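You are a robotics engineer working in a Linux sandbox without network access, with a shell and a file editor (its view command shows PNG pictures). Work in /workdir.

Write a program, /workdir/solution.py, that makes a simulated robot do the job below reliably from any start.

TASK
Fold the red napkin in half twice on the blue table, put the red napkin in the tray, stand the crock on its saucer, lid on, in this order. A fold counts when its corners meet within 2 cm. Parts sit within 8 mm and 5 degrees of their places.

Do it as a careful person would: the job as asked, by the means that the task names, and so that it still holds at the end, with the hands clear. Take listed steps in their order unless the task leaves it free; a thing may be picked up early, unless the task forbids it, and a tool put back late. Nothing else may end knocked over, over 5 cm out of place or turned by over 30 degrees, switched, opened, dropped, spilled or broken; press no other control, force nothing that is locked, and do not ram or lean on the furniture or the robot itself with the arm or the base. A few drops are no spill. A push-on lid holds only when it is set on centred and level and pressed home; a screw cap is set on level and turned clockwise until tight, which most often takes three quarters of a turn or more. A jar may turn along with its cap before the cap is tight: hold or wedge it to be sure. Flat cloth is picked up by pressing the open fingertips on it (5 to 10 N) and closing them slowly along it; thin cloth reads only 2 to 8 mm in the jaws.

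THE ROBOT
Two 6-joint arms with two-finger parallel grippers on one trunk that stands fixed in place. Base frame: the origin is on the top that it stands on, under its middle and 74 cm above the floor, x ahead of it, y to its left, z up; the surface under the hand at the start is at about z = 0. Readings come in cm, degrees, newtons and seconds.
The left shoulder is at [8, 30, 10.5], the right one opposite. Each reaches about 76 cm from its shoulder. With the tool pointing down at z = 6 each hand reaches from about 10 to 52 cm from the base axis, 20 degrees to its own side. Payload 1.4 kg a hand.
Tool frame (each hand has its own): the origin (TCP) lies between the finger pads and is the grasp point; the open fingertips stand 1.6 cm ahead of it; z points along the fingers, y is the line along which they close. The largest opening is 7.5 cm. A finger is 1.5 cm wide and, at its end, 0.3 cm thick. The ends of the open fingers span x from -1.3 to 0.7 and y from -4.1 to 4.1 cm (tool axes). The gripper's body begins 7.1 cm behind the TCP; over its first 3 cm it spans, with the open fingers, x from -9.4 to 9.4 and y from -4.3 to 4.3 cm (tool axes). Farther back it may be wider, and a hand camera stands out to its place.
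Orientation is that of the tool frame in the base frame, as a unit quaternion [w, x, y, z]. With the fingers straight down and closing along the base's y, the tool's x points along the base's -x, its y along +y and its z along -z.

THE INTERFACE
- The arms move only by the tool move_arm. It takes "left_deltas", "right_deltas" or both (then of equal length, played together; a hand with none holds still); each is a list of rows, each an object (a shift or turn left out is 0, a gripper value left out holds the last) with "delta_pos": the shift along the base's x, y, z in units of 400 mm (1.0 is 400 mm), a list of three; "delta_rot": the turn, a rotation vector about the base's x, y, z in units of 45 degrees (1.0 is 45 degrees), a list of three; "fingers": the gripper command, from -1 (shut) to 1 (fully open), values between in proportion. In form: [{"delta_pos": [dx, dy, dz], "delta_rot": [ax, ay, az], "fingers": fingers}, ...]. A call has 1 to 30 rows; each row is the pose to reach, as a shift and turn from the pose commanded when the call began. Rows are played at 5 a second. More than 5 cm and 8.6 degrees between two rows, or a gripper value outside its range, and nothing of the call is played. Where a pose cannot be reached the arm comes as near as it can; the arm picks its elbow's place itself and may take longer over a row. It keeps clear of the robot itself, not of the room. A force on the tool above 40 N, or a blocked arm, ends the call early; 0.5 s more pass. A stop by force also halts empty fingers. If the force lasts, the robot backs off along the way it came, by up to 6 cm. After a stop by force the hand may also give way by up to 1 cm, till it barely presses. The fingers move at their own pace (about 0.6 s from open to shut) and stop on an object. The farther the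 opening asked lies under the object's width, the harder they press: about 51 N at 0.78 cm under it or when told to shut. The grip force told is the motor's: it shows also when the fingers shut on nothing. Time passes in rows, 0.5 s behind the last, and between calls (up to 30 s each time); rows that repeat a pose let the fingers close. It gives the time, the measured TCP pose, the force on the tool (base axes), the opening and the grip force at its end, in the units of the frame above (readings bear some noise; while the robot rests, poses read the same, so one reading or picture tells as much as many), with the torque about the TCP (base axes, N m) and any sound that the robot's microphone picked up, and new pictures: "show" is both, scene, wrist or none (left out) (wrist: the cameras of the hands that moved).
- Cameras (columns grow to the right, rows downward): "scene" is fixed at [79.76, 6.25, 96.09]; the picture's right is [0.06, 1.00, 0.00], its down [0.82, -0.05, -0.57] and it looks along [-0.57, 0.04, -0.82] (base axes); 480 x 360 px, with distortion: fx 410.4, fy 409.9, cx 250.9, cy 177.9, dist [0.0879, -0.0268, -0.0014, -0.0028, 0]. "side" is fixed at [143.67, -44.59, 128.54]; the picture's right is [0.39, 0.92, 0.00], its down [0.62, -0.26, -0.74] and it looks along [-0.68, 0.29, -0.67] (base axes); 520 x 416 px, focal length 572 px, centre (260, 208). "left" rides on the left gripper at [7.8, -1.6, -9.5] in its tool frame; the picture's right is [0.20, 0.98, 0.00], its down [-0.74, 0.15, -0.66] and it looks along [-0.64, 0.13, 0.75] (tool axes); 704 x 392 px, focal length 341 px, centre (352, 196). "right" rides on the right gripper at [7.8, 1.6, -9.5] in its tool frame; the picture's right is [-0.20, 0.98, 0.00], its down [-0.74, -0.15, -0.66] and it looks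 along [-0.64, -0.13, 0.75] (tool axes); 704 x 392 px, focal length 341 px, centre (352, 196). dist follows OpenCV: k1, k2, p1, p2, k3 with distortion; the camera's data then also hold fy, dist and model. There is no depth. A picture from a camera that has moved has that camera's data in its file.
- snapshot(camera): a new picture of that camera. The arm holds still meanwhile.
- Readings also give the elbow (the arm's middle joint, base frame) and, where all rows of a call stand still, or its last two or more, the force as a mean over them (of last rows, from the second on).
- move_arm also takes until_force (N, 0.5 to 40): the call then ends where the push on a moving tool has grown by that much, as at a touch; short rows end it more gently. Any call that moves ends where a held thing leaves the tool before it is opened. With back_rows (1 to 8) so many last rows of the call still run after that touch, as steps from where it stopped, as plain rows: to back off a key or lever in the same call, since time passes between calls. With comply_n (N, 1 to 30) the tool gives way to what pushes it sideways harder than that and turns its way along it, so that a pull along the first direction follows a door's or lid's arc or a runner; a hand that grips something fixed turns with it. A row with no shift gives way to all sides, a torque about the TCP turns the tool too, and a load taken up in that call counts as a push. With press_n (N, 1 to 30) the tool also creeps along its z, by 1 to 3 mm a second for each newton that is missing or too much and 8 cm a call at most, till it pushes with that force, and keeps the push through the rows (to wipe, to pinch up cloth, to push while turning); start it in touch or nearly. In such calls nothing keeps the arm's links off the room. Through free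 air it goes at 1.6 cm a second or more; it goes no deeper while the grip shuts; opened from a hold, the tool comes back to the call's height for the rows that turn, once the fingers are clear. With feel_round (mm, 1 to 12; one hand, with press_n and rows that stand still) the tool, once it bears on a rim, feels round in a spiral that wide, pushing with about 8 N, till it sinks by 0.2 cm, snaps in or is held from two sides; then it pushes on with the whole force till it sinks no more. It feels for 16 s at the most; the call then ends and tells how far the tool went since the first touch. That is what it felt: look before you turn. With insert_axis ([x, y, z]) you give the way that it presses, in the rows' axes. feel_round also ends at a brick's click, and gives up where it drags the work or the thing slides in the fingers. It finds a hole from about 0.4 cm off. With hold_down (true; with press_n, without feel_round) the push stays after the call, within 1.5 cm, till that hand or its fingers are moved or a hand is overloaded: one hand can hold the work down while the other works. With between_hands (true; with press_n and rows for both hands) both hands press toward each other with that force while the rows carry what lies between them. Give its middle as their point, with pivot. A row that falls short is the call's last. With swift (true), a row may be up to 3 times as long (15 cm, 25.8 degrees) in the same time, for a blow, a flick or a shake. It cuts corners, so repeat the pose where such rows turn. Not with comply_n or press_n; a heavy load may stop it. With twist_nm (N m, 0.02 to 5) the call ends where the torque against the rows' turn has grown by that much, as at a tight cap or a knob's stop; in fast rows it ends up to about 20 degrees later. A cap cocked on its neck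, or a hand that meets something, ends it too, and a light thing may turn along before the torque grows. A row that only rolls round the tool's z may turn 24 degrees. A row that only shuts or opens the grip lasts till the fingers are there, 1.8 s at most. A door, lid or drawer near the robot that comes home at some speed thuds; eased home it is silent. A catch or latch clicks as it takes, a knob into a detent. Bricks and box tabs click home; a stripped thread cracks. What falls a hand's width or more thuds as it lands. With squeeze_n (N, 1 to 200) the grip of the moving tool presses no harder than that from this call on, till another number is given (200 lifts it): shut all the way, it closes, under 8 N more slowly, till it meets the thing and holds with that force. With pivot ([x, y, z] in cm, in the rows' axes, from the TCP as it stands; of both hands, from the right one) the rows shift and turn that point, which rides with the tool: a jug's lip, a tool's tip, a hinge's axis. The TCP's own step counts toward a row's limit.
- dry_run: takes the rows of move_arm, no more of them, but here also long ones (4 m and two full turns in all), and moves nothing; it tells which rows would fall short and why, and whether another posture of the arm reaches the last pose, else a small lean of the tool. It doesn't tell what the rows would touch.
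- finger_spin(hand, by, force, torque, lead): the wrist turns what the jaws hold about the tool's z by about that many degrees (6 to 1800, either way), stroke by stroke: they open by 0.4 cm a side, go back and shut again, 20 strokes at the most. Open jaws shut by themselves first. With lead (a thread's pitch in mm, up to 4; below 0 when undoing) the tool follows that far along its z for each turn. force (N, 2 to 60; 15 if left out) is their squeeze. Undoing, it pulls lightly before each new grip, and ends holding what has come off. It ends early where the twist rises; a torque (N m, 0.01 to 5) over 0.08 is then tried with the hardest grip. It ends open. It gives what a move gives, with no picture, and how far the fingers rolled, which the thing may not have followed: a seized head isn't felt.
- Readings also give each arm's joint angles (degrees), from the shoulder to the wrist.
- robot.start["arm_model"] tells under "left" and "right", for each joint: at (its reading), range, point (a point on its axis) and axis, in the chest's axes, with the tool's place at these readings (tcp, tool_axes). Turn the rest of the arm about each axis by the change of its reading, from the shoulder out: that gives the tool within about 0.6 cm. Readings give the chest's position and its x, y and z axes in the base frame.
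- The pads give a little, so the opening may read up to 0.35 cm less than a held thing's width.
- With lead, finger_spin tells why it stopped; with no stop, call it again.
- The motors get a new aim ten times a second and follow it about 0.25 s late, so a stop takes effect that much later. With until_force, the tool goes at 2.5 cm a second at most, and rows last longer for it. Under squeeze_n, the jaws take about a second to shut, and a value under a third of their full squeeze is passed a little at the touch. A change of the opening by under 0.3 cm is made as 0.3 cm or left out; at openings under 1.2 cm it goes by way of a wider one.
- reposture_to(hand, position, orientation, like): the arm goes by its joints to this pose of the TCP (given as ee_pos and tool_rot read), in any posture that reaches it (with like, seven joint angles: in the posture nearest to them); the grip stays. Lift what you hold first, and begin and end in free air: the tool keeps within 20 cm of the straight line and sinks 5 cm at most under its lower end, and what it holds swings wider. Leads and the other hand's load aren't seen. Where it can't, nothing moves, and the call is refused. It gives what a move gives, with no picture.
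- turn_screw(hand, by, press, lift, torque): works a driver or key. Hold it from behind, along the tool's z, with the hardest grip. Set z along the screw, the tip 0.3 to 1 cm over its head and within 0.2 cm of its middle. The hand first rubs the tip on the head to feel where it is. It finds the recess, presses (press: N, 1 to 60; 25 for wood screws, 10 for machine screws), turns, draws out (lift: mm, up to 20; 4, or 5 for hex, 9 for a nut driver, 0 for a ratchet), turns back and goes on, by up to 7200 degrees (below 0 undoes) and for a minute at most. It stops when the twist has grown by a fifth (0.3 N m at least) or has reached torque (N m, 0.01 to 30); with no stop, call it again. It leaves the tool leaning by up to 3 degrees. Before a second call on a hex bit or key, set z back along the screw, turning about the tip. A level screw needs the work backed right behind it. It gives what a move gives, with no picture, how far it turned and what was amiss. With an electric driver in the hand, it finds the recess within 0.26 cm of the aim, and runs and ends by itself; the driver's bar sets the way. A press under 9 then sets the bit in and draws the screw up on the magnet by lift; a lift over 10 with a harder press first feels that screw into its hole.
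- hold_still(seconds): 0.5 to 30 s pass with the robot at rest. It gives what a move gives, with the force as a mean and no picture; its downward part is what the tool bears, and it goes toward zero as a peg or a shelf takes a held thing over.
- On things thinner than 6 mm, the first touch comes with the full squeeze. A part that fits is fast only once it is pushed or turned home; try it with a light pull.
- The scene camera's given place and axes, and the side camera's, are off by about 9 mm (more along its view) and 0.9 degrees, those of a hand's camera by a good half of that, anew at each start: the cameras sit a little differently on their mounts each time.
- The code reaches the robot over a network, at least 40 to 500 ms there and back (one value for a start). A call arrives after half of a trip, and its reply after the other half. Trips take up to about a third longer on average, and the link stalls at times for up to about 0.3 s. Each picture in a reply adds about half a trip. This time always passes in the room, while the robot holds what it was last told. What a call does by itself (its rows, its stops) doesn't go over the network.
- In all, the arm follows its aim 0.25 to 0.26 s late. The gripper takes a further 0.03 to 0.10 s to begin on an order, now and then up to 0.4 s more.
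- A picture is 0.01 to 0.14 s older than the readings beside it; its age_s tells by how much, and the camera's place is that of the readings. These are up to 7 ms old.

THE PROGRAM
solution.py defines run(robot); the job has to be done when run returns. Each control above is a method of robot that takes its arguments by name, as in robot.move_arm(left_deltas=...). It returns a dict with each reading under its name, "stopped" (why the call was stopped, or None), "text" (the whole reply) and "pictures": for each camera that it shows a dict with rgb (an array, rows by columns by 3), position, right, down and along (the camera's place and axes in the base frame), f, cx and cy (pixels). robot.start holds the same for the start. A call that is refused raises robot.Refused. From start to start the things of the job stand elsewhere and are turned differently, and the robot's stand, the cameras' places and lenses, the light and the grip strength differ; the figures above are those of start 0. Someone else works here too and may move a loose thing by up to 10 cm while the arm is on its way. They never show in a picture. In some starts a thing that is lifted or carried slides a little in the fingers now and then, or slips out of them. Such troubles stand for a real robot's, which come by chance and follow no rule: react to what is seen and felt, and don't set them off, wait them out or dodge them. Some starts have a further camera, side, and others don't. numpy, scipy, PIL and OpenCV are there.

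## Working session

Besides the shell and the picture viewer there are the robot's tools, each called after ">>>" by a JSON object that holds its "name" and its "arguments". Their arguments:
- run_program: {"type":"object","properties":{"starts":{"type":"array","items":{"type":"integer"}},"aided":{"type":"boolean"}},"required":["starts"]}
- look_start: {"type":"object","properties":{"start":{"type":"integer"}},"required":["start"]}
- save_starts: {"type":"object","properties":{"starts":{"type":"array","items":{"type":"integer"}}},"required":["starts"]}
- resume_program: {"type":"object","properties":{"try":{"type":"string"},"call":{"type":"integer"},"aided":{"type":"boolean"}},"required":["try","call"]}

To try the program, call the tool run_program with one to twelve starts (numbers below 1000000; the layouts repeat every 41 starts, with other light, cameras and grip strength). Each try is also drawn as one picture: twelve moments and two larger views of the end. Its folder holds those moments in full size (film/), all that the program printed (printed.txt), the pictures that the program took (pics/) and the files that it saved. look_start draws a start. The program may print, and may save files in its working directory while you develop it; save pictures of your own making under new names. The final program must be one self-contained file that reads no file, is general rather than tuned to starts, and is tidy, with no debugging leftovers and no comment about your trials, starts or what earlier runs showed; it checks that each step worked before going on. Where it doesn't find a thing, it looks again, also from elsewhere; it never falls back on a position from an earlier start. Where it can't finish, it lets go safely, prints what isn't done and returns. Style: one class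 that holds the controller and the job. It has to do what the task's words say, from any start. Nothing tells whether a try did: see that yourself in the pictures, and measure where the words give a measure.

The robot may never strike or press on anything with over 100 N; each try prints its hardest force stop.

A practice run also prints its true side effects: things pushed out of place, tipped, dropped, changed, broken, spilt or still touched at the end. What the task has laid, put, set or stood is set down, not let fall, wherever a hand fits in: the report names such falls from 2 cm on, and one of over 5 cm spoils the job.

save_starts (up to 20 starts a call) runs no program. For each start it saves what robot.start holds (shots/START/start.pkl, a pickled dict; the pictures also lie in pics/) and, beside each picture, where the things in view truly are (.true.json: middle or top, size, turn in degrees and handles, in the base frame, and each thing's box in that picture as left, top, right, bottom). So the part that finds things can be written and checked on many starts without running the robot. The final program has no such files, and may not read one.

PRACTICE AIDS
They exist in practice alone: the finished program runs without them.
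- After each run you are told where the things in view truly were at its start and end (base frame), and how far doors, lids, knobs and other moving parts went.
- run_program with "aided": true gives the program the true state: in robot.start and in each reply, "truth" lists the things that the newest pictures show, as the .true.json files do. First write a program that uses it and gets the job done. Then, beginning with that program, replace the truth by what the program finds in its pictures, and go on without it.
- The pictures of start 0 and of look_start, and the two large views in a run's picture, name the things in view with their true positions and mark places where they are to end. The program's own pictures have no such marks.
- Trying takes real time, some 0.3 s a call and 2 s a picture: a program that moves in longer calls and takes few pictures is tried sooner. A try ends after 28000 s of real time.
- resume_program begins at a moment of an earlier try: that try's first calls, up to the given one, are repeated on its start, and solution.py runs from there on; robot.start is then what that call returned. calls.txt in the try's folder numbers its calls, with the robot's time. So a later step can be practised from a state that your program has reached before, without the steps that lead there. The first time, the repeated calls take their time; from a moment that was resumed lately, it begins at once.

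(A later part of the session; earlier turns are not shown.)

```bash
cd /workdir; cat dev/p7_crock.py; cat dev/x36.py; cat dev/dev_tail.py; cat dev/xh.py
```

```text
    # ------------------------------------------------------------ the crockery

    def locate(self, name, hand):
        """Measure from close by where a rigid thing stands, looking for it if it has left its place; the picture that shows it."""
        used, views = [], []
        for _ in range(6):
            place = self.places[name]
            used.append(self.lookout(hand, outline(name, place)[::4], 0.0, used))
            views += self.visit({hand: used[-1]}, 0.0)
            found = measure(views[-1:], name, place)
            if found is not None and np.linalg.norm(found[:2] - place[:2]) < 1.5:
                self.places[name] = found
                return views[-1]
            if found is None:
                views.append(self.look("scene"))
                found = self.spotted(views, name)
            if found is not None:
                self.places[name] = found
            elif len(used) == 3:
                self.search(name)
        raise Unfinished(f"the {name} is not to be seen")

    def grasp(self, name, hand, side, lean, yaw, place):
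        """The tool's pose on the crock's rim or the lid's knob, when its foot is at a place."""
        aside, height, depth = GRASPS[name][:3]
        R = tool(heading(place[:2] - BASE[hand]) + yaw, lean)
        # The fingers widen to one side, and the crock's round wall centres itself on them.
        wider = abs(aside) / 5 * (0.82 - lean / 40) * unit(R[:, 0] * (1, 1, 0))
        return place + height * UP + side * aside * R[:, 1] - depth * R[:, 2] + wider, R

    def way_over(self, name, hand, start, goal):
        """A way round the arm's base from above one place to above another, just high enough to pass the other things."""
        polar = [(np.linalg.norm(p[:2] - BASE[hand]), heading(p[:2] - BASE[hand])) for p in (start, goal)]
        count = 2 + int(np.linalg.norm(goal[:2] - start[:2]) / 2.5)
        way = np.array([vec(*BASE[hand], 0) + r * turn(UP, a)[:, 0] for r, a in np.linspace(*polar, count)])
        for other in STUFF:
            if other != name:
                top = self.places[other][2] + SIZES[other][1] if other in SIZES else TRAY[1]
                passing = distance_to(other, self.places[other], way[:, :2]) < SIZES[name][0] + 3.5
                way[:, 2] = np.maximum(way[:, 2], top * passing)
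        return way + 1.8 * UP

    def plan_move(self, name, start, goal):
        """Hand, side of the rim, lean and first and last yaw with which a thing gets to a goal upright; or None."""
        others = [[*self.places[n][:2], self.places[n][2] + z, r] for n, z, r in (("crock", 2, 6.5), ("lid", 0, 4.5))
                  if n != name and np.linalg.norm(self.places[n][:2] - start[:2]) > 3]

        def fits(yaw, place):
            balls = self.exactly(hand, *self.grasp(name, hand, side, lean, yaw, place), margin=2.5)
            return balls is not None and gap(balls, rested) > APART and (not others or gap(balls[6:-1], np.array(others)) > 0.3)
        for hand in sorted(HANDS, key=lambda h: max(np.linalg.norm(p[:2] - BASE[h]) for p in (start, goal))):
            rested, way = body(OTHER[hand], REST[OTHER[hand]]), self.way_over(name, hand, start, goal)
            for lean in (0, 5, 10, 15, 20, 25, 30, 35, 40, 45, -10, -20):
                options = []
                for side in (1, -1):
                    first, last = ([yaw for yaw in range(-100, 101, 20) if all(fits(yaw, p + z * UP) for z in (-1, 4))]
                                   for p in (start, goal))
                    options += [(abs(a - b) + abs(a) + abs(b), side, a, b) for a in first for b in last]
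                for _, side, a, b in sorted(options)[:40]:
                    if all(map(fits, np.linspace(a, b, len(way)), way)):
                        return hand, side, lean, a, b
        return None

    def move(self, name, goal, base=None):
        """Take the crock or the lid and set its foot down at a goal, perhaps on a base; False if it was missed or lost."""
        plan = self.plan_move(name, self.places[name], goal)
        if plan is None:
            raise Unfinished(f"the {name} cannot be reached")
        hand, side, lean, first, last = plan
        opening, thinnest = GRASPS[name][3:]
        pose = lambda place, yaw=first: self.grasp(name, hand, side, lean, yaw, place)
        held = lambda: self.holds(hand) and self.width(hand) > thinnest
        start, placed = self.places[name], False
        self.swing({OTHER[hand]: REST[OTHER[hand]], hand: self.command(hand, *self.within_reach(hand, *pose(start + 9 * UP)))},
                   {hand: opening})
        self.glide({hand: [pose(start + 4.2 * UP)]}, step=2.5)
        self.settle({hand: pose(start + 4.2 * UP)}, tries=2)
        seen = measure([self.look(hand)], name, start)
        if not self.watch(self.look("scene")) and (seen is None or np.linalg.norm(seen - start) < 1.5):
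            start = start if seen is None else seen
            self.settle({hand: pose(start + 4.2 * UP)})
            if self.nudge({hand: -4.2 * UP}, step=1.0):
                self.settle({hand: pose(start)}, tries=2)
                self.hold({hand: 0}, 2)
        if held():
            way = self.way_over(name, hand, start, goal)
            self.glide({hand: [pose(way[0])]}, step=1.5)
            self.settle({hand: pose(way[0])}, within=0.4, tries=2)
            sag = (self.true(hand, self.aimed(hand))[0][2] - self.pose(hand)[0][2]) * UP
            poses = [pose(p + sag, yaw) for p, yaw in zip(way, np.linspace(first, last, len(way)))]
            if held() and self.glide({hand: poses[1:]}, step=2.2) and held():
                if base and self.watch(self.look("scene"), [base]):
                    goal = vec(*self.places[base][:2], goal[2])
                    self.glide({hand: [pose(vec(*goal[:2], way[-1][2]) + sag, last)]}, step=2.2)
                self.set_down(name, hand, lambda place: pose(place, last), goal, way[-1][2])
                self.places[name], placed = np.array(goal), True
        self.hold({hand: opening})
        self.nudge({hand: 4 * UP})
        p, R = self.pose(hand)
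        self.glide({hand: [self.within_reach(hand, p + 5 * UP, R)]})
        return placed

    def set_down(self, name, hand, pose, goal, height):
        """From above the goal: see how the thing sits in the fingers, centre it and lower it till it stands."""
        over = goal + 1.6 * UP
        self.nudge({hand: (over[2] - height) * UP}, step=1.0)
        self.settle({hand: pose(over)})
        seen = measure([self.look(hand)], name, over + self.pose(hand)[0] - pose(over)[0])
        if seen is not None and (1.2 if name == "crock" else 0) < np.linalg.norm(seen - over) < 2.5:
            self.settle({hand: (self.pose(hand)[0] + (over - seen) * (1, 1, 0), pose(over)[1])}, within=0.1)
        self.nudge({hand: -2.5 * UP}, step=0.4, rest=1)

    def nearer_hand(self, name):
        return min(HANDS, key=lambda h: np.linalg.norm(self.places[name][:2] - BASE[h]))

    def stack(self, name, base, rise):
        """Set one thing centred on another, its foot so much higher."""
        for _ in range(6):
            if np.linalg.norm((self.places[name] - self.places[base])[:2]) > 5:
                self.locate(base, self.nearer_hand(base))
                self.locate(name, self.nearer_hand(name))
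            goal = self.places[base] + rise * UP
            if self.plan_move(name, self.places[name], goal) is None:
                reach = lambda xy: np.linalg.norm(xy - BASE[self.nearer_hand(base)], axis=2)
                self.park(name, lambda xy: np.abs(reach(xy) - 38), goal)
                self.locate(name, self.nearer_hand(name))
            placed = self.move(name, goal, base)
            view = self.locate(name, self.nearer_hand(name))
            under = measure([view], base, self.places[base]) if base == "saucer" else None
            if under is not None and np.linalg.norm(under - self.places[base]) < 2:
                self.places[base] = under
            if placed and np.linalg.norm((self.places[name] - self.places[base])[:2]) < 0.5:
                return
        raise Unfinished(f"the {name} is not centred on the {base}")

    def park(self, name, cost, goal=None):
        """Stand the crock or the lid at a free place of little cost, from which it gets on to a goal if one is given."""
        xy, room = self.room([n for n in STUFF if n != name])
        cost = cost(xy) + 0.3 * np.linalg.norm(xy - self.places[name][:2], axis=2) + 6 * np.maximum(SIZES[name][0] + 3 - room, 0)
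        free = [vec(*p, 0) for p in xy.reshape(-1, 2)[np.argsort(cost.ravel())[:3000:40]]]
        for _ in range(4):
            self.locate(name, self.nearer_hand(name))
            place = next((p for p in free if self.plan_move(name, self.places[name], p)
                          and (goal is None or self.plan_move(name, p, goal))), None)
            if place is None or self.move(name, place):
                return

    def make_way(self, name):
        """Stand the crock or the lid clear of the napkin and of where that is to be laid out."""
        def cost(xy):
            beside = np.abs((xy - self.middle[:2]) @ self.axes[:2, :2]).max(2) - SIDE / 2 - 3
            apart = np.linalg.norm(xy - self.places["napkin"][:2], axis=2) - 11
            return 6 * np.maximum(SIZES[name][0] + 3 - np.minimum(beside, apart), 0)
        self.park(name, cost)


def spy(j):
    """Logs the truth round strokes, tugs and measurements."""
    S = dict(ids=None, stage="", frame=None)
    plain = {n: getattr(j, n) for n in ("fold_once", "fold_again", "to_tray", "folded", "smooth", "second_fold", "carry", "spread", "trail")}
    plain["misfit"] = misfit

    def note(tag, look=True):
        if not j.truth or S["ids"] is None:
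            return
        if look:
            j.look("scene")
        C = own(j)[S["ids"]]
        ev(j, "note", what=tag, **S)
        if S["stage"] == "doubled":
            F = square_to(C[[0, 3], :2], j.truth["red napkin"]["centre"][:2] - C[0, :2]) * [[-1], [1]]
            j.log("P", S["stage"], tag, meet(j)[0], np.round(np.r_[F @ (C[1] - C[0])[:2], C[1, 2], C[0, 2]], 1), np.round(np.r_[F @ (C[2] - C[3])[:2] * (-1, 1), C[2, 2], C[3, 2]], 1))
        elif S["frame"] is not None:
            j.log("P", S["stage"], tag, meet(j)[1], *[np.round(np.r_[S["frame"] @ (c - C[0])[:2], c[2] - C[0, 2]], 1) for c in C[1:]], "A z", C[0, 2], "top", j.truth["red napkin"]["top_z"])

    def spread():
        S.update(ids=None, stage="", frame=None)
        return plain["spread"]()

    def fold_once(square, grips):
        if j.truth:
            S.update(ids=[int(np.linalg.norm(own(j)[:, :2] - c, axis=1).argmin()) for c in square], stage="doubled")
        r = plain["fold_once"](square, grips)
        note("folded")
        return r

    def second_fold(box, shifts):
        r = plain["second_fold"](box, shifts)
        if len(shifts) == 1 and S["ids"] and S["stage"] == "quartered" and r[3][0] == 0:
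            S["ids"] = S["ids"][::-1]
        return r

    def fold_again(box, hems):
        S["stage"] = "quartered"
        if j.truth and int(os.getcwd().split("start")[-1]) % 41 in EASY:
            j.lenience = 1.5
        return plain["fold_again"](box, hems)

    def to_tray(box, hem):
        S["stage"] = "tray"
        return plain["to_tray"](box, hem)

    def folded(guess, height):
        r = plain["folded"](guess, height)
        if S["stage"] != "doubled":
            S["frame"] = corner_axes(r[1], 0)
        note("mapped", False)
        return r

    def smooth(ends):
        if S["stage"] == "quartered":
            if S["frame"] is None:
                way = ends[0][1]
                side = vec(-way[1], way[0])
                S["frame"] = np.array([way, side * np.sign(side @ (j.truth["red napkin"]["centre"][:2] - own(j)[S["ids"][0], :2]))]) if j.truth else None
            note("unstroked")
        plain["smooth"](ends)

    def carry(*a, **kw):
        if S["stage"] == "tray":
            note("pinched")
        return plain["carry"](*a, **kw)

    def spy_misfit(shape, box, k, hem):
        r = plain["misfit"](shape, box, k, hem)
        if j.truth and S["ids"]:
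            ev(j, "misfit", box=box, k=k, hem=hem, found=r, **S)
        j.log("P  misfit", k, f"{r:.2f}", "top", top_corner(shape, box[k], corner_axes(box, k), hem), "sides", np.round(sides(box), 1), f"ragged {ragged(shape.rim, box):.1f}")
        return r

    def spy_followed(before, after, points):
        r = plain["followed"](before, after, points)
        j.log("followed", None if r is None else brief(r - points))
        return r
    plain["followed"] = followed
    globals()["followed"] = spy_followed
    globals()["misfit"] = spy_misfit
    for n, f in list(locals().items()):
        if n in plain and n != "misfit":
            setattr(j, n, f)
    play = j.play

    def timed(*a, **kw):
        if j.truth and j.state["time"] > LIMIT:
            raise RuntimeError("time")
        return play(*a, **kw)
    j.play = timed


def experiment(j):
    spy(j)
    try:
        j.do()
        print("end", round(j.state["time"]))
    except RuntimeError as e:
        print("stopped", e)




import pickle, time, traceback, os
np.set_printoptions(precision=2, suppress=True, linewidth=200)
NAMES = {"saucer": "saucer", "lid": "crock lid", "crock": "soup crock", "tray": "tray", "napkin": "red napkin"}


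class Spy:
    """Passes calls on to the robot and notes what comes back."""
    def __init__(self, robot, job):
        self._r, self._j, self.start, self.Refused = robot, job, robot.start, robot.Refused

    def __getattr__(self, name):
        def call(**kw):
            r = getattr(self._r, name)(**kw)
            self._j.note(name, kw, r)
            return r
        return call


def brief(x):
    if isinstance(x, np.ndarray):
        return str(np.round(x, 1).tolist()) if x.size < 10 else "..."
    if isinstance(x, dict) and "rgb" in x:
        return "view"
    if isinstance(x, dict):
        return "{" + " ".join(f"{k[0]}:{brief(v)}" for k, v in x.items()) + "}"
    if isinstance(x, Shape):
        return f"shape{x.area:.0f}"
    if isinstance(x, (tuple, list)):
        return "(" + " ".join(brief(v) for v in x if not (isinstance(v, np.ndarray) and v.shape == (3, 3))) + ")"
    if isinstance(x, float):
        return f"{x:.2f}"
    return "" if callable(x) else str(x)


class Dev(Job):
    def __init__(self, robot):
        self.truth, self.calls, self.shots, self.t0, self.depth = {}, 0, 0, time.time(), 0
        self.logf = open("log.txt", "w")
        self.trace = open("trace.pkl", "wb")
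        super().__init__(Spy(robot, self))
        self.calls = -1
        self.note("start", {}, robot.start)

    def note(self, name, kw, r):
        self.calls += 1
        for t in r.get("truth") or []:
            old = self.truth.get(t["name"])
            if old and t["name"] in ("saucer", "crock lid", "soup crock", "tray") and np.linalg.norm(np.subtract(old["centre"], t["centre"])) > 0.25:
                self.log("   moved", t["name"], old["centre"], t["centre"], "tilt", t["tilt"])
            self.truth[t["name"]] = t
        if name not in ("snapshot", "start"):
            extra = [l[:220] for l in r["text"].split("\n") if not l.startswith(("left_", "right_", "time", "chest", "left joints", "right joints", "stops so far"))]
            if extra:
                self.log("   !", name, extra)
            if "left_ee_pos" in r:
                pickle.dump(("move", self.calls, {h: self.aimed(h) for h in HANDS}, {k: v for k, v in r.items() if k not in ("pictures", "text")}), self.trace)

    def log(self, *a):
        print(f"[{self.calls} {self.state['time']:.0f}s]" + " " * self.depth, *a, file=self.logf, flush=True)

    def view(self, name, picture):
        v = super().view(name, picture)
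        pickle.dump(("view", self.calls, name, {k: x for k, x in picture.items() if k != "rgb"}, {k: x for k, x in self.state.items() if k not in ("pictures", "text")},
                     {k: x.copy() for k, x in self.errors.items()}, {k: None if x is None else np.array(x) for k, x in self.places.items()}, dict(self.truth)), self.trace)
        self.trace.flush()
        v["call"] = self.calls
        return v

    def say(self, h, tag=""):
        p, R = self.pose(h)
        self.log(tag, h, p, "lag", self.reading(h)[0] - self.aim[h][0], "F", self.state.get(h + "_mean force", self.state[h + "_force"]), "w", self.width(h))

    def nap(self, tag=""):
        t = self.truth.get("red napkin")
        if t:
            C = np.array(t["own_corners"])
            d = lambda a, b: round(float(np.linalg.norm(C[a] - C[b])), 1)
            self.log("   nap", tag, t["own_corners"], t["lies_open"], t["top_z"], "sides", d(0, 1), d(2, 3), "|", d(1, 2), d(3, 0), "diag", d(0, 2), d(1, 3))
            return C

    def report_places(self):
        self.log("errors", self.errors["left"], self.errors["right"])
        if self.truth:
            self.log("place err", *[f"{n} {self.places[n][:2] - self.truth[NAMES[n]]['centre'][:2]}" for n in STUFF], "yaw", self.places["tray"][2])

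    def survey(self):
        super().survey()
        self.report_places()

    def plan_zone(self):
        r = super().plan_zone()
        self.log("zone", self.middle, heading(self.axes[:, 0]), self.near, r)
        pickle.dump(("zone", self.calls, dict(middle=self.middle, axes=self.axes, near=self.near, far=self.far, inside=self.inside)), self.trace)
        return r

    def map_napkin(self, hands, guess, matters=None, **kw):
        shape = super().map_napkin(hands, guess, matters, **kw)
        box = corners(shape, self.axes[:, 0])
        self.log(f"map area {shape.area:.0f}", "box", brief(box), "sides", sides(box), "blunt", blunt(shape, box), f"ragged {ragged(shape.rim, box):.2f}")
        self.nap()
        pickle.dump(("shape", self.calls, tuple(shape), self.truth.get("red napkin")), self.trace)
        return shape

    def pinch(self, grips, opening, *a, **kw):
        spots = super().pinch(grips, opening, *a, **kw)
        for h in grips:
            R = grips[h][1]
            self.log("pinch", h, brief(grips[h][0]), "at", spots[h], "op", opening, "y", brief(R[:, 1]), "z", brief(R[:, 2]), "w", self.width(h), offs(self, h))
        return spots

    def let_go(self, hands, *a):
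        self.log("let_go", {h: brief(self.tip(h)) for h in hands}); self.nap("held")
        return super().let_go(hands, *a)

    def locate(self, name, hand):
        view = super().locate(name, hand); p = self.places[name]
        t = self.truth.get(NAMES[name])
        self.log("locate", name, hand, p, *(["err", p[:2] - t["centre"][:2], "foot", t["foot_top_z"], "tilt", t["tilt"]] if t else []))
        return view

    def watch(self, *a):
        moved = super().watch(*a)
        if moved:
            self.log("WATCH", {n: self.places[n] for n in moved})
        return moved

    def set_down(self, name, hand, *a):
        self.look(hand)
        super().set_down(name, hand, *a)
        self.say(hand, "down")
        t = self.truth.get(NAMES[name])
        if t:
            self.log("down", t["centre"], t["foot_top_z"], t["tilt"])


def traced(name):
    inner = getattr(Dev, name)

    def call(self, *a, **kw):
        self.log(">", name, *map(brief, a))
        self.depth += 1
        try:
            r = inner(self, *a, **kw)
        except Unfinished as e:
            self.log("X", name, e)
            raise
        finally:
            self.depth -= 1
        if r is not None:
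            self.log("<", name, brief(r))
        return r
    setattr(Dev, name, call)


for _n in ("spread", "open_out", "draw_out", "lay_out", "take_side", "shove", "smooth", "fold_once", "square_up", "fold_again", "to_tray", "put_down", "stack", "move", "make_way", "lay", "park"):
    if hasattr(Dev, _n):
        traced(_n)


def offs(j, h):
    if "red napkin" not in j.truth:
        return ""
    d = np.linalg.norm(np.array(j.truth["red napkin"]["own_corners"]) - j.tip(h), axis=1)
    return f"corner {d.argmin()} at {d.min():.1f}"


def run(robot):
    job = Dev(robot)
    try:
        experiment(job)
    except Exception:
        job.log(traceback.format_exc())
        print("EXC")
    job.log("real", round(time.time() - job.t0))


def resume(j):
    import base64, zlib
    key = min(RESUME, key=lambda k: abs(k[0] - j.state["time"]) + abs(k[1] - j.state["left_ee_pos"][0]))
    d = RESUME[key]
    j.errors = {k: np.array(v) for k, v in d["errors"].items()}
    j.places = {k: None if v is None else np.array(v) for k, v in d["places"].items()}
    j.aim = {h: forward(h, np.array(q)) for h, q in d["aim"].items()}
    j.jaws = {h: 0.0 if j.width(h) < 1.2 else j.width(h) for h in HANDS}
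    for k, v in d["zone"].items():
        setattr(j, k, np.array(v) if isinstance(v, list) else v)
    top = np.frombuffer(zlib.decompress(base64.b64decode(d["top"])), np.uint8).reshape(MAP_SHAPE).copy()
    j.inside = depth_map(top)
    pickle.dump(("zone", j.calls, dict(middle=j.middle, axes=j.axes, near=j.near, far=j.far, inside=j.inside)), j.trace)
    j.log("resume", d["name"], d["k"])
    return d["k"]


def own(j):
    return np.array(j.truth["red napkin"]["own_corners"])


def meet(j):
    C = own(j)
    D = np.linalg.norm(C[:, None] - C[None], axis=2)
    return round(float(min(max(D[0, 1], D[2, 3]), max(D[1, 2], D[3, 0]))), 1), round(float(D.max()), 1)


def ev(j, tag, **kw):
    pickle.dump(("ev", j.calls, tag, dict(kw, C=own(j), t=j.state["time"])), j.trace)
    j.trace.flush()


def pairs(j, tag):
    C = own(j)
    m = meet(j)
    if m[1] < 12:
        b = C[:, 2].argmin()
        j.log("P", tag, m, *[np.round(c - C[0] * (1, 1, 0), 1) for c in C], "top", j.truth["red napkin"]["top_z"])
    else:
        ps = min(([(0, 1), (3, 2)], [(1, 2), (0, 3)]), key=lambda ps: sum(np.linalg.norm(C[a] - C[b]) for a, b in ps))
        j.log("P", tag, m, *[f"{a}-{b} {np.round(C[a, :2] - C[b, :2], 1)} z {C[a, 2]} {C[b, 2]} at {C[b, :2]}" for a, b in ps], "top", j.truth["red napkin"]["top_z"])
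```

```bash
cd /workdir; for f in $(ls dev/x[0-9]*.py | sort -V); do echo "== $f $(wc -l < $f): $(grep -m3 -h 'def \|"""' $f | tr '\n' ' ' | cut -c1-200)"; done; ls runs | sed 's/_start.*//' | sort | uniq -c | awk '{printf "%s:%s ", $2, $1}'; ls tmp | tr '\n' ' '; ls *.md *.txt 2>/dev/null
```

```text
== dev/x1.py 26: def run(robot): 
== dev/x2.py 47: def corner(e): def pinch(e, h, g, yaw, f0=0.0): def run(robot): 
== dev/x3.py 35: def run(robot): 
== dev/x4.py 4: def experiment(j): 
== dev/x5.py 89: def picture(j, shape, tag, marks=()): def offs(j, h): def experiment(j): 
== dev/x6.py 100: def experiment(j):     def take(h, shape, point, tag, inset=inset):     def lay2(span): 
== dev/x7.py 51: def experiment(j): 
== dev/x8.py 34: def experiment(j):     def is_flat(shape, box):     def napkin(): 
== dev/x9.py 76: def fold_end(j, box): def meet(j): def experiment(j): 
== dev/x10.py 88: def meet(j): def ears(j, shape, tag): def experiment(j): 
== dev/x11.py 92: def own(j): def meet(j): def experiment(j): 
== dev/x12.py 90: def own(j): def meet(j): def experiment(j): 
== dev/x13.py 40: def rel(j, tag, h): def experiment(j): 
== dev/x14.py 69: def experiment(j):     def check(shape, box, length):     def spy_map(*a, **kw): 
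== dev/x15.py 48: def crease(j, points, along, out, opening=7.5, iron=False):     def grip(hand, other): def side_look(j, hand, at, yaw): 
== dev/x16.py 118: def shift(j, box, k):     """Lift the quartered napkin by a corner and lay it down again on the table.""" def closeup(j, box, z): 
== dev/x17.py 81: def experiment(j):     def note(tag, **kw):     def check(shape, box, length, marks): 
== dev/x18.py 92: def scooping(j, hand, way, lean, points): def experiment(j): def trial(j): 
== dev/x19.py 72: def experiment(j): def gather(j, hand, edge, way, opening, inside, thick): def trial(j): 
== dev/x20.py 56: def experiment(j): def trial(j):     def note(tag, *cams): 
== dev/x21.py 77: def experiment(j): def trial(j):     def note(tag, *cams): 
== dev/x22.py 74: def spy(j):     """Logs the truth round tugs and measurements."""     def spy_tug(corner, shift, inner): 
== dev/x23.py 51: def experiment(j): def trial(j):     def note(tag, *cams): 
== dev/x24.py 54: def experiment(j): def trial(j):     def note(tag, *cams): 
== dev/x25.py 71: def experiment(j): def trial(j):     def note(tag, *cams): 
== dev/x26.py 57: def experiment(j): def trial(j):     def note(tag, *cams): 
== dev/x27.py 56: def experiment(j): def trial(j):     def note(tag, *cams): 
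== dev/x28.py 66: def experiment(j): def trial(j):     def note(tag, *cams): 
== dev/x29.py 74: def experiment(j): def trial(j):     def note(tag, *cams): 
== dev/x30.py 63: def experiment(j): def watch_folds(j, square):     """Logs the true corners round each action from the flat napkin on.""" 
== dev/x31.py 54: def experiment(j): def trial(j):     def note(tag, *cams): 
== dev/x32.py 107: def scooping(j, hand, way, lean, points): def experiment(j): def holder(j, hand, point, others): 
== dev/x33.py 70: def experiment(j): def trial(j):     def note(tag, *cams): 
== dev/x34.py 41: def experiment(j): def trial(j):     def note(tag, *cams): 
== dev/x35.py 100: def spy(j):     """Logs the truth round strokes, tugs and measurements."""     def note(tag, look=True): 
== dev/x36.py 104: def spy(j):     """Logs the truth round strokes, tugs and measurements."""     def note(tag, look=True): 
003:1 004:1 005:1 006:4 007:4 009:12 010:12 011:12 012:1 013:1 014:12 015:12 016:12 017:12 018:12 019:1 020:1 021:1 022:1 023:12 024:1 025:12 026:12 027:1 028:1 029:1 030:1 031:1 032:1 033:1 034:1 035:1 036:1 037:1 038:1 039:1 040:1 041:1 042:1 043:1 044:1 045:1 046:1 047:1 048:1 049:1 050:1 051:1 052:1 053:1 054:1 055:1 056:1 057:1 058:1 059:1 060:12 061:12 all.py bl.py cal.pkl cal1.py cal2.py cal3.pkl cal3.py cal4.py cal5.py cal6.py col.py corner.py crk.py crk2.py crop.py curl.py d.png d19.py drag0.pkl drag1.pkl drag10.pkl drag11.pkl drag12.pkl drag13.pkl drag14.pkl drag15.pkl drag16.pkl drag17.pkl drag18.pkl drag19.pkl drag2.pkl drag20.pkl drag21.pkl drag22.pkl drag23.pkl drag24.pkl drag25.pkl drag26.pkl drag27.pkl drag28.pkl drag29.pkl drag3.pkl drag30.pkl drag31.pkl drag32.pkl drag33.pkl drag34.pkl drag35.pkl drag36.pkl drag37.pkl drag38.pkl drag39.pkl drag4.pkl drag5.pkl drag6.pkl drag7.pkl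 drag8.pkl drag9.pkl drags.py ds ds.py ds1.txt dsl.py dv.py e1.py e2.py e3.py e4.py e5.py e61.py e62.py e63.py e64.py ear.py ed.py f1.py f2.py f3.py f4.py f5.py fing.py flat.py g1.py g2.py g3.py g4.py g5.py g6.py g7.py g8.py geo.py h1.py hold.py inset.py last.sh lay.py lay2.py lay3.py lg.sh lib.py lp.py m.png ma.txt maps.py mb.txt mf.py mkres.py mock.py mockall.sh mockall.txt mont.py mp.py mv.py mx.py ov.py ov0.png ov1.png ov2.png ov2.py ov3.png per.py ph.py pic.py pin.py pin.txt pin2.py pin3.py pin4.py reach.py rep.py rmin.py sh.py slide.py sp.sh sv.py sync.py t.py tc.pkl tc0.py tc1.py tc10.py tc2.py tc3.py tc4.py tc5.py tc6.py tc7.py tc8.py tc9.py tcb.pkl tcc.pkl top.py trk.py trx.py undef.py v.sh w0.txt w1.txt wt.py zone.py zones.pkl zz.py 
```

```bash
cd /workdir; cat tmp/rep.py; cat tmp/sh.py; cat tmp/ed.py
```

```text
import json,glob,pickle,sys,os
open('/workdir/tmp/all.py','w').write(''.join(open(_f).read() for _f in sorted(glob.glob('/workdir/dev/p[0-9]*.py')))); exec(compile(open('/workdir/tmp/all.py').read(),'/workdir/tmp/all.py','exec'))
np.set_printoptions(precision=2,suppress=True,linewidth=200)
NAMES = {"saucer": "saucer", "lid": "crock lid", "crock": "soup crock", "tray": "tray", "napkin": "red napkin"}
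def things(s):
    T={}
    for f in glob.glob(f'/workdir/shots/{s}/pics/*.true.json') or glob.glob(f'/workdir/shots/{s%41}/pics/*.true.json'):
        for t in json.load(open(f))['things']: T[t['name']]=t
    return T
class FakeRobot:
    def __init__(s,start): s.start=start
def trace(run):
    out=[]
    with open(f'/workdir/runs/{run}/trace.pkl','rb') as f:
        while True:
            try: out.append(pickle.load(f))
            except Exception: return out
def replay(run,calls=None,fresh=False):
    """job, views as they were (or with zero errors when fresh)"""
    tr=[t for t in trace(run) if t[0]=='view']; j=Job(FakeRobot(tr[0][4])); V=[]
    files={n:iter(sorted(glob.glob(f'/workdir/runs/{run}/pics/*_{n}.png'),key=lambda f:int(f.split('/')[-1].split('_')[0]))[-sum(t[2]==n for t in tr):]) for n in ('left','right','scene','side')}
    for _,call,name,pic,state,errors,places,truth in tr:
        f=next(files[name])
        if calls is not None and call not in calls: continue
        j.state=state
        if not fresh: j.errors=errors; j.places=places
        v=j.view(name,dict(pic,rgb=cv2.imread(f)[...,::-1].copy())); v['call']=call; v['truth']=truth; v['places']=places; V.append(v)
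    return j,V
def montage(ims,cols,scale=1,out='/workdir/tmp/m.png'):
    ims=[cv2.resize(i,None,fx=scale,fy=scale,interpolation=cv2.INTER_AREA if scale<1 else cv2.INTER_CUBIC) for i in ims]
    H=max(i.shape[0] for i in ims);W=max(i.shape[1] for i in ims); M=np.zeros((-(-len(ims)//cols)*H,cols*W,3),np.uint8)
    for k,i in enumerate(ims): M[k//cols*H:k//cols*H+i.shape[0],k%cols*W:k%cols*W+i.shape[1]]=i if i.ndim==3 else i[...,None]
    cv2.imwrite(out,M[...,::-1])
# sh.py COLS PX RUN:a-b ... : maps in the course of a run (x up, y left), true corners and pinches
exec(open('/workdir/tmp/rep.py').read())
import re
cols,px=int(sys.argv[1]),int(sys.argv[2]); ims=[]
for a in sys.argv[3:]:
    run,rng=a.split(':'); run=glob.glob(f'/workdir/runs/{run[:3]}_start{run[4:]}')[0].split('/')[-1]; lo,hi=map(int,rng.split('-'))
    L=open(f'/workdir/runs/{run}/log.txt').read().split('\n'); when={}; pin=[]
    for l in L:
        m=re.match(r'\[(\d+) (\d+)s\]',l)
        if m: when[int(m[1])]=int(m[2])
        m=re.match(r'\[(\d+) (\d+)s\] *pinch (\w)\w* \[(.*?), (.*?)\]',l)
        if m: pin.append((int(m[1]),m[3],vec(float(m[4]),float(m[5]))))
    T=trace(run); S=[t for t in T if t[0]=='shape']; Z=[t for t in T if t[0]=='zone'][0][2]; pl=[t for t in T if t[0]=='view'][-1][6]
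    for n,t in enumerate(S):
        if not lo<=when.get(t[1],0)<=hi: continue
        sh=Shape(*t[2]); span=56; c=Z['middle'][:2]; N=int(span/CELL); im=np.full((N,N,3),(40,70,120),np.uint8)
        xy=c+span/2-np.indices((N,N)).transpose(1,2,0)*CELL
        im[ndimage.map_coordinates(Z['inside'],np.moveaxis((xy-MAP_ORIGIN)/MAP_STEP,-1,0),order=1,mode='nearest')<0]=(20,20,20)
        for k in STUFF: im[distance_to(k,pl[k],xy)<0]=(130,130,100)
        ij=np.round((c+span/2-sh.cells)/CELL+.01).astype(int); ok=((ij>=0)&(ij<N)).all(1); l_,h_=np.percentile(sh.red,[3,97]); g=np.clip((h_-sh.red[ok])/(h_-l_),0,1)*150+60
        im[tuple(ij[ok].T)]=np.c_[np.full(len(g),240),g,g]
        im=cv2.resize(im,(px,px),interpolation=cv2.INTER_AREA if px<N else cv2.INTER_LINEAR); P=lambda p:tuple(int(x) for x in ((c+span/2-np.array(p[:2]))/span*px)[::-1])
        for i,cc in enumerate(t[3]['own_corners'] if t[3] else []): cv2.circle(im,P(cc),3,(0,255,0) if cc[2]<0.25 else (255,255,0),-1); cv2.putText(im,str(i),tuple(np.add(P(cc),(3,-3)).tolist()),0,.45,(0,255,255),1)
        nxt=S[n+1][1] if n+1<len(S) else 1e9
        for call,h,p in pin:
            if t[1]<call<=nxt: cv2.circle(im,P(p),7,(255,255,255),1)
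        cv2.putText(im,f"{run[9:]}:{when.get(t[1])}",(2,12),0,.42,(255,255,255),1); ims.append(im)
montage(ims,cols)
def edit(p, pairs):
    p='/workdir/'+p; s=open(p).read()
    for a,b in pairs:
        assert s.count(a)==1,(p,a,s.count(a))
        s=s.replace(a,b)
    open(p,'w').write(s)
def between(p,a,b,new):
    p='/workdir/'+p; s=open(p).read(); i=s.index(a); k=s.index(b,i) if b else len(s)
    open(p,'w').write(s[:i]+new+s[k:])
```

```bash
cd /workdir; grep -H "quartered\|fold_again\| tray \|op 6.0" runs/06[01]_*/log.txt | sed 's/runs\///; s/_start/ /; s/\/log.txt:/ /' | grep -v "> \|< \|locate\|moved" | cut -c1-190 | head -120
```

```text
060 1846 [21 34s] place err saucer [-0.71  0.08] lid [-0.17  0.23] crock [-0.54  0.36] tray [-0.14 -0.1 ] yaw -0.49344556820440993
060 1846 [259 545s]  pinch right [41.4, -14.9] at [ 41.57 -17.8   -0.  ] op 6.0 y [-0.0, 1.0, -0.0] z [0.0, -0.0, -1.0] w 0.4 corner 1 at 6.1
060 1846 [267 560s]  P quartered unstroked 1.8 [-0.1  0.1  0. ] [-1.6 -0.7  0.4] [-0.6 -0.5  1.3] A z 0.1 top 2.4
060 1846 [274 572s]  P quartered unstroked 1.8 [-0.1  0.2  0. ] [-1.6 -0.7  0.2] [-0.4 -1.   0.7] A z 0.1 top 2.1
060 1846 [283 588s]  P quartered mapped 1.8 [-0.1  0.1  0. ] [-1.6 -0.7  0.2] [-0.5 -1.1  0.7] A z 0.1 top 2.1
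060 1846 [283 588s]  P tug quartered [-0.74 -0.73]
060 1846 [299 619s]  P quartered mapped 1.5 [-0.2  0.2  0. ] [-1.3 -0.3  0.2] [-0.  -0.4  1. ] A z 0.1 top 2.1
060 1846 [299 619s]  P tug quartered [3.66 0.86]
060 1849 [21 29s] place err saucer [-0.09 -0.23] lid [-0.07 -0.05] crock [-0.01 -0.1 ] tray [-0.14  0.  ] yaw 0.15700263793813746
060 1849 [196 371s]  pinch right [27.7, 7.2] at [28.29  4.48  0.68] op 6.0 y [-0.2, 1.0, -0.0] z [0.0, -0.0, -1.0] w 0.27 corner 0 at 4.1
060 1849 [203 381s]  P quartered unstroked 9.1 [ 0.4 -0.3  0. ] [-3.2  0.3  0.7] [4.2 4.3 3.9] A z 0.1 top 4.0
060 1849 [210 392s]  P quartered unstroked 3.8 [ 0.4 -0.3  0. ] [-3.1  0.3  1.1] [-2.   1.   1.8] A z 0.1 top 1.9
060 1849 [220 407s]  P quartered mapped 3.7 [ 0.4 -0.3  0. ] [-3.2 -0.1  0.3] [-2.4  0.1  0.9] A z 0.1 top 1.9
060 1849 [221 407s]  P quartered unstroked 3.7 [ 0.4 -0.3  0. ] [-3.2 -0.1  0.3] [-2.4  0.1  0.9] A z 0.1 top 1.9
060 1849 [232 427s]  P quartered mapped 3.7 [ 0.4 -0.3  0. ] [-3.2 -0.2  0.2] [-2.4 -0.1  0.8] A z 0.1 top 1.9
060 1849 [232 427s]  P tug quartered [-0.28  0.77]
060 1849 [250 456s]  P quartered mapped 3.5 [ 0.4 -0.3  0. ] [-3.1 -0.2  0.4] [-0.6  0.4  0.9] A z 0.1 top 2.1
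060 1849 [250 456s]  P tug quartered [0.49 2.05]
060 1849 [266 483s]  P quartered mapped 5.8 [ 0.2 -0.4  0. ] [-3.2 -0.3  0.3] [ 2.5 -0.   0.5] A z 0.1 top 3.5
060 1849 [266 483s]  P tug quartered [0.55 1.78]
060 1849 [281 506s]  P quartered mapped 6.7 [ 0.2 -0.2  0. ] [-0.6  0.1  2.5] [ 5.6 -0.9  0.3] A z 0.1 top 3.3
060 1849 [282 506s]  P quartered unstroked 6.7 [ 0.2 -0.2  0. ] [-0.6  0.1  2.5] [ 5.6 -0.9  0.3] A z 0.1 top 3.3
060 1849 [291 523s]  P quartered mapped 7.5 [ 0.2 -0.2  0. ] [-2.  -0.5  0.8] [ 5.5 -0.8  0.2] A z 0.1 top 3.4
060 1849 [291 523s]  X fold_again the napkin's corners do not meet
060 1851 [21 23s] place err saucer [-0.03  0.02] lid [0.09 0.01] crock [0.03 0.06] tray [0.2  0.21] yaw -0.2793559480924665
060 1852 [21 24s] place err saucer [-0.  0.] lid [0.18 0.01] crock [0.14 0.1 ] tray [-0.26 -0.04] yaw -0.0416146875077029
060 1855 [21 28s] place err saucer [-0.01  0.08] lid [0.04 0.02] crock [0.05 0.13] tray [-0.03 -0.17] yaw -0.12337820640095286
060 1855 [348 635s]  pinch right [36.7, -8.9] at [ 36.06 -11.71  -0.14] op 6.0 y [0.3, 1.0, -0.0] z [-0.0, -0.0, -1.0] w 0.22 corner 3 at 4.4
060 1861 [21 22s] place err saucer [-0.05 -0.08] lid [ 0.01 -0.07] crock [-0.11 -0.01] tray [-0.06 -0.1 ] yaw 0.8045001750158255
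060 1862 [21 25s] place err saucer [-0.15  0.02] lid [-0.05 -0.03] crock [ 0.09 -0.11] tray [-0.38 -0.04] yaw 0.2397767506142004
060 1868 [21 22s] place err saucer [-0.03 -0.13] lid [ 0.02 -0.25] crock [-0.01 -0.22] tray [-0.29 -0.08] yaw 0.2176511719034038
060 1868 [184 323s]  pinch left [34.6, 21.8] at [34.46 18.83 -0.11] op 6.0 y [0.1, 1.0, -0.0] z [-0.0, -0.0, -1.0] w 0.22 corner 0 at 5.3
060 1868 [192 338s]  P quartered unstroked 3.5 [ 0.  -0.3  0.1] [-2.9  1.3  1.3] [-0.5  2.3  0.2] A z 0.1 top 3.7
060 1868 [200 350s]  P quartered unstroked 3.0 [ 0.  -0.2  0. ] [-2.7  0.1  1.3] [-0.4  1.2  0.2] A z 0.1 top 3.2
060 1868 [210 364s]  P quartered mapped 3.1 [ 0.1 -0.3  0. ] [-2.7 -0.1  1.2] [-0.7  0.8  0.3] A z 0.1 top 3.3
060 1868 [210 364s]  P tug quartered [1.56 0.71]
060 1868 [225 386s]  P quartered mapped 2.6 [ 0.2 -0.4  0.1] [-2.1 -0.4  1.4] [-0.1  0.2  0.4] A z 0.1 top 3.4
060 1868 [225 386s]  P tug quartered [1.25 1.18]
060 1868 [239 406s]  P quartered mapped 2.6 [ 0.3 -0.6  0. ] [-2.  -1.1  1.1] [-0.2 -0.6  0.4] A z 0.1 top 3.3
060 1868 [239 406s]  P tug quartered [1.35 1.67]
060 1868 [254 427s]  P quartered mapped 3.3 [ 0.2 -0.6  0. ] [-2.2 -1.2  1.1] [ 1.1 -1.   1.2] A z 0.1 top 3.2
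060 1868 [254 427s]  P tug quartered [1.06 1.37]
060 1868 [267 446s]  P quartered mapped 4.3 [ 0.4 -0.4  0.2] [-0.  -1.4  1.5] [ 3.8 -1.7  1.3] A z 0.1 top 3.2
060 1868 [267 446s]  P tug quartered [0.95 1.19]
060 1868 [283 468s]  P quartered mapped 5.3 [ 0.  -0.6  0.3] [ 1.4 -2.6  1.3] [ 4.7 -1.7  1.6] A z 0.1 top 3.2
060 1868 [283 468s]  X fold_again the napkin's corners do not meet
060 1871 [21 25s] place err saucer [-0.06 -0.02] lid [-0.09  0.07] crock [ 0.14 -0.07] tray [-0.39  0.13] yaw 0.22609527603993868
060 1871 [212 352s]  pinch right [31.9, 4.4] at [31.59  1.62  0.4 ] op 6.0 y [0.1, 1.0, -0.0] z [-0.0, -0.0, -1.0] w 0.68 corner 1 at 7.2
060 1871 [219 362s]  P quartered unstroked 1.7 [-0.7  0.2  0. ] [-1.3  0.2  1.1] [-0.5 -0.3  0.8] A z 0.1 top 1.8
060 1871 [226 371s]  P quartered unstroked 1.7 [-0.6  0.2  0. ] [-1.2  0.2  1.2] [-0.5 -0.4  0.9] A z 0.1 top 1.7
060 1871 [235 382s]  P quartered mapped 1.7 [-0.7  0.3  0. ] [-1.4  0.2  0.9] [-0.7 -0.4  0.8] A z 0.1 top 1.7
060 1871 [246 401s]  P tray pinched 1.7 [-0.6  0.3  0. ] [-1.3  0.3  1. ] [-0.7 -0.4  0.8] A z 0.1 top 4.2
060 1871 [256 425s]  P tray mapped 1.7 [-0.5  0.3  0. ] [-1.2  0.4  1.1] [-0.7 -0.   1. ] A z 0.7 top 3.4
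060 1871 [261 430s]  P tray mapped 1.7 [-0.5  0.3  0. ] [-1.2  0.4  1.1] [-0.7 -0.   1. ] A z 0.7 top 3.4
060 1874 [21 26s] place err saucer [-0.04  0.06] lid [-0.06  0.08] crock [-0.07  0.09] tray [0.03 0.16] yaw 0.0036887324807850595
060 1874 [256 499s]  pinch right [37.8, 0.9] at [36.93 -1.85  0.17] op 6.0 y [0.3, 1.0, -0.0] z [-0.0, -0.0, -1.0] w 0.27 corner 1 at 6.1
060 1874 [264 511s]  P quartered unstroked 2.3 [ 0.3 -0.3  0.1] [-1.   0.8  1.6] [0.6 0.7 1.8] A z 0.1 top 2.3
060 1874 [271 522s]  P quartered unstroked 2.2 [ 0.4 -0.3  0. ] [-1.   0.7  1.4] [0.3 0.5 1.5] A z 0.1 top 2.0
060 1874 [282 541s]  P quartered mapped 2.2 [ 0.4 -0.3  0. ] [-1.   0.7  1.4] [0.2 0.4 1.5] A z 0.1 top 2.0
060 1874 [282 541s]  P tug quartered [-0.01 -1.  ]
060 1874 [299 570s]  P quartered mapped 3.4 [ 0.3 -0.2  0. ] [-2.1  2.1  1. ] [-1.2  0.7  1.5] A z 0.1 top 2.1
060 1874 [309 598s]  P tray pinched 3.3 [ 0.3 -0.2  0. ] [-2.2  1.7  0.9] [-1.4  0.4  1.2] A z 0.1 top 3.9
060 1874 [317 620s]  P tray mapped 3.3 [0.3 0.1 0.1] [-2.2  2.2  0.8] [-1.3  0.7  1.1] A z 0.7 top 3.3
060 1874 [322 630s]  P tray mapped 3.3 [0.3 0.1 0.1] [-2.2  2.2  0.8] [-1.3  0.7  1.1] A z 0.7 top 3.3
060 1874 [322 630s]  P tug tray [ 0.44 -0.97]
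060 1878 [21 28s] place err saucer [0.  0.1] lid [ 0.03 -0.08] crock [-0.1  -0.13] tray [-0.15  0.15] yaw 0.26793935622694076
060 1882 [21 32s] place err saucer [-0.17 -0.02] lid [-0.09 -0.15] crock [-0.09 -0.24] tray [-0.46 -0.18] yaw 0.29839675239028435
061 1878 [21 28s] place err saucer [-0.06  0.01] lid [-0.07 -0.15] crock [-0.14 -0.07] tray [-0.09  0.14] yaw 0.1427549379328017
061 1878 [275 389s]  pinch left [28.3, 21.9] at [28.67 19.09  0.03] op 6.0 y [-0.1, 1.0, -0.0] z [0.0, -0.0, -1.0] w 0.31 corner 1 at 4.9
061 1878 [284 397s]  P quartered unstroked 8.5 [-0.2  0.5  0.2] [6.2 3.1 1.7] [5.  4.  5.7] A z 0.1 top 5.8
061 1878 [293 409s]  P quartered unstroked 5.4 [-0.2  0.5  0.1] [3.5 2.8 2.1] [1.9 2.9 4.1] A z 0.1 top 4.2
061 1878 [305 423s]  P quartered mapped 4.2 [-0.   0.5  0. ] [3.  1.  1.7] [2.  3.  2.2] A z 0.1 top 3.0
061 1878 [306 423s]  P quartered unstroked 4.2 [-0.   0.5  0. ] [3.  1.  1.7] [2.  3.  2.2] A z 0.1 top 3.0
061 1878 [317 436s]  P quartered mapped 4.6 [-0.2  0.6  0. ] [-1.1  4.3  1.3] [0.8 3.  2.2] A z 0.1 top 2.9
061 1878 [318 436s]  P quartered unstroked 4.6 [-0.2  0.6  0. ] [-1.1  4.3  1.3] [0.8 3.  2.2] A z 0.1 top 2.9
061 1878 [321 439s]  P quartered mapped 4.6 [-0.1  0.6  0. ] [-0.4  4.4  1.3] [1.2 2.8 2.2] A z 0.1 top 2.9
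061 1878 [321 439s]  X fold_again the napkin's corners do not meet
061 1878 [510 730s]  pinch left [29.4, 23.0] at [29.45 19.94  0.01] op 6.0 y [0.1, 1.0, -0.0] z [-0.0, -0.0, -1.0] w 0.42 corner 3 at 6.0
061 1878 [520 740s]  P quartered unstroked 3.1 [0.2 0.3 0.1] [ 1.3 -1.   0.4] [2.3 0.3 2.1] A z 0.1 top 2.2
061 1878 [528 750s]  P quartered unstroked 3.1 [0.1 0.3 0.1] [ 1.3 -1.   0.4] [2.3 0.3 2. ] A z 0.1 top 2.1
061 1878 [542 768s]  P quartered mapped 2.5 [0.1 0.3 0.1] [ 1.2 -1.   0.3] [ 1.7 -0.2  1.8] A z 0.1 top 2.0
061 1878 [552 787s]  P tray pinched 2.7 [0.2 0.4 0.1] [ 1.4 -0.8  0.7] [2.  0.1 1.8] A z 0.1 top 3.3
061 1878 [561 803s]  P tray mapped 2.7 [0.3 0.5 0.1] [ 1.5 -0.1  0.4] [2.1 0.5 1.6] A z 0.7 top 3.9
061 1887 [21 28s] place err saucer [-0.17 -0.18] lid [ 0.04 -0.03] crock [ 0.06 -0.07] tray [ 0.04 -0.04] yaw -0.27387335562065385
061 1892 [21 24s] place err saucer [-0.04  0.11] lid [0.03 0.06] crock [-0.    0.07] tray [0.03 0.21] yaw 0.04764889043536225
061 1892 [108 153s]   pinch left [38.0, 28.2] at [35.08 28.41 -0.07] op 6.0 y [-1.0, -0.1, 0.1] z [-0.0, -0.3, -1.0] w 0.21 corner 0 at 0.6
061 1892 [297 437s]   pinch left [47.4, 16.4] at [45.39 18.64 -0.05] op 6.0 y [-0.7, 0.8, 0.0] z [0.0, 0.0, -1.0] w 0.21 corner 2 at 2.9
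061 1893 [21 27s] place err saucer [-0.14  0.03] lid [-0.04  0.06] crock [-0.01  0.15] tray [-0.23 -0.17] yaw 0.019373809497094753
061 1898 [21 22s] place err saucer [-0.04 -0.03] lid [ 0.01 -0.26] crock [-0.12 -0.2 ] tray [-0.08 -0.01] yaw 0.29834008212503954
061 1898 [482 702s]   pinch right [52.5, 0.5] at [50.46  2.96  0.49] op 6.0 y [-0.5, 0.9, 0.1] z [0.3, 0.3, -0.9] w 0.11 corner 0 at 1.4
061 1903 [22 25s] place err saucer [-0.07 -0.07] lid [-0.01 -0.11] crock [ 0.06 -0.18] tray [0.09 0.16] yaw 0.17674754434999726
061 1904 [21 28s] place err saucer [-0.3  -0.04] lid [-0.32 -0.03] crock [-0.24  0.03] tray [-0.13  0.05] yaw -0.031051443893722976
061 1904 [359 626s]  pinch left [40.9, -12.5] at [ 40.07 -15.3    0.91] op 6.0 y [0.1, 1.0, -0.1] z [0.5, -0.1, -0.9] w 0.18 corner 0 at 9.1
061 1905 [21 26s] place err saucer [-0.18  0.38] lid [-0.23  0.41] crock [-0.12  0.3 ] tray [-0.15  0.11] yaw -0.27466808174362844
061 1906 [21 29s] place err saucer [0.21 0.22] lid [0.25 0.11] crock [0.15 0.17] tray [ 0.09 -0.03] yaw -45.07107409114648
061 1906 [315 564s]  pinch left [38.2, 32.3] at [38.19 29.3   0.08] op 6.0 y [-0.0, 1.0, -0.0] z [0.0, -0.0, -1.0] w 0.26 corner 0 at 4.2
061 1906 [325 577s]  P quartered unstroked 4.2 [-0.8  1.   0.1] [-0.3  1.2  0.2] [0.4 3.6 2.1] A z 0.1 top 2.7
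061 1906 [331 586s]  P quartered unstroked 2.9 [-0.8  1.   0. ] [0.  0.3 0.1] [-0.3  2.8  0.8] A z 0.1 top 2.9
061 1906 [339 597s]  P quartered mapped 2.5 [-0.8  1.   0.1] [0.1 0.2 0.1] [-0.3  2.4  0.7] A z 0.1 top 2.9
061 1906 [350 621s]  P tray pinched 2.2 [-1.   1.   0.1] [ 0.4 -0.   0. ] [-0.1  2.   0.6] A z 0.1 top 5.1
061 1906 [362 646s]  P tray mapped 2.2 [-1.1  0.6  0.2] [ 0.7 -0.6  0. ] [0.1 1.1 0.6] A z 0.7 top 4.5
061 1912 [21 25s] place err saucer [0.08 0.  ] lid [-0.07  0.01] crock [ 0.14 -0.03] tray [-0.43  0.12] yaw 0.19674086902249827
061 1912 [56 71s]   pinch left [27.5, -10.1] at [29.02 -7.61  0.48] op 6.0 y [0.5, 0.8, 0.0] z [0.0, 0.0, -1.0] w 0.0 corner 3 at 5.8
061 1912 [553 788s]  pinch right [31.8, 6.3] at [31.66  3.52  0.46] op 6.0 y [0.0, 1.0, -0.0] z [-0.0, -0.0, -1.0] w 0.76 corner 3 at 5.6
061 1912 [563 797s]  P quartered unstroked 14.0 [-0.4  0.9  1. ] [ 1. -1.  0.] [ 9.5 10.2  0.3] A z 0.1 top 2.5
061 1912 [570 804s]  P quartered unstroked 15.1 [-0.4  1.   1. ] [ 1.  -0.9  0. ] [10.3 11.1  0.4] A z 0.1 top 2.1
061 1912 [581 818s]  P quartered mapped 15.2 [-0.3  1.   1. ] [ 0.9 -1.1  0. ] [11.1 10.3  0.4] A z 0.1 top 2.1
061 1912 [592 836s]  P tray pinched 14.6 [-0.4  1.   1. ] [ 1.2 -0.9  0. ] [10.6  9.2  4. ] A z 0.1 top 4.5
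061 1912 [600 850s]  P tray mapped 16.1 [-0.9  2.2  1. ] [0.9 1.  0.2] [11.  11.4  2.6] A z 0.7 top 3.6
061 1912 [609 862s]  P tray mapped 16.1 [-0.8  2.3  1. ] [0.9 0.9 0.1] [11.4 11.2  2.1] A z 0.7 top 3.3
061 1912 [618 872s]  P tray mapped 16.0 [-0.7  2.3  1. ] [0.9 0.8 0.3] [11.4 11.1  1.9] A z 0.7 top 3.1
061 1915 [21 22s] place err saucer [-0.03  0.18] lid [0.03 0.21] crock [-0.04  0.28] tray [-0.06  0.09] yaw 0.1406846294963341
061 1915 [239 357s]  pinch right [28.8, 4.0] at [29.05  1.05  0.28] op 6.0 y [-0.1, 1.0, -0.0] z [0.0, -0.0, -1.0] w 0.32 corner 0 at 6.9
061 1915 [249 366s]  P quartered unstroked 1.3 [-0.7  0.2  0. ] [-0.8 -0.2  1. ] [-0.4 -0.3  1.1] A z 0.1 top 2.1
061 1915 [256 374s]  P quartered unstroked 1.3 [-0.7  0.2  0. ] [-0.9 -0.3  0.9] [-0.5 -0.3  1. ] A z 0.1 top 2.0
061 1915 [267 388s]  P quartered mapped 1.2 [-0.7  0.3  0. ] [-0.9 -0.3  0.6] [-0.6 -0.4  0.9] A z 0.1 top 2.1
061 1915 [280 406s]  P tray mapped 1.2 [-0.7  0.2  0. ] [-0.8 -0.3  0.6] [-0.5 -0.5  0.9] A z 0.1 top 1.5
061 1915 [290 424s]  P tray pinched 1.1 [-0.7  0.2  0. ] [-0.6 -0.4  0.6] [-0.2 -0.5  0.8] A z 0.1 top 4.5
061 1915 [298 439s]  P tray mapped 1.5 [-0.4  0.3  0. ] [ 0.1 -0.1  0.7] [ 0.7 -0.4  0.9] A z 0.7 top 3.5
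061 1918 [21 25s] place err saucer [-0.19 -0.  ] lid [-0.19  0.02] crock [-0.12 -0.18] tray [-0.29  0.38] yaw 0.12040114307710652
```

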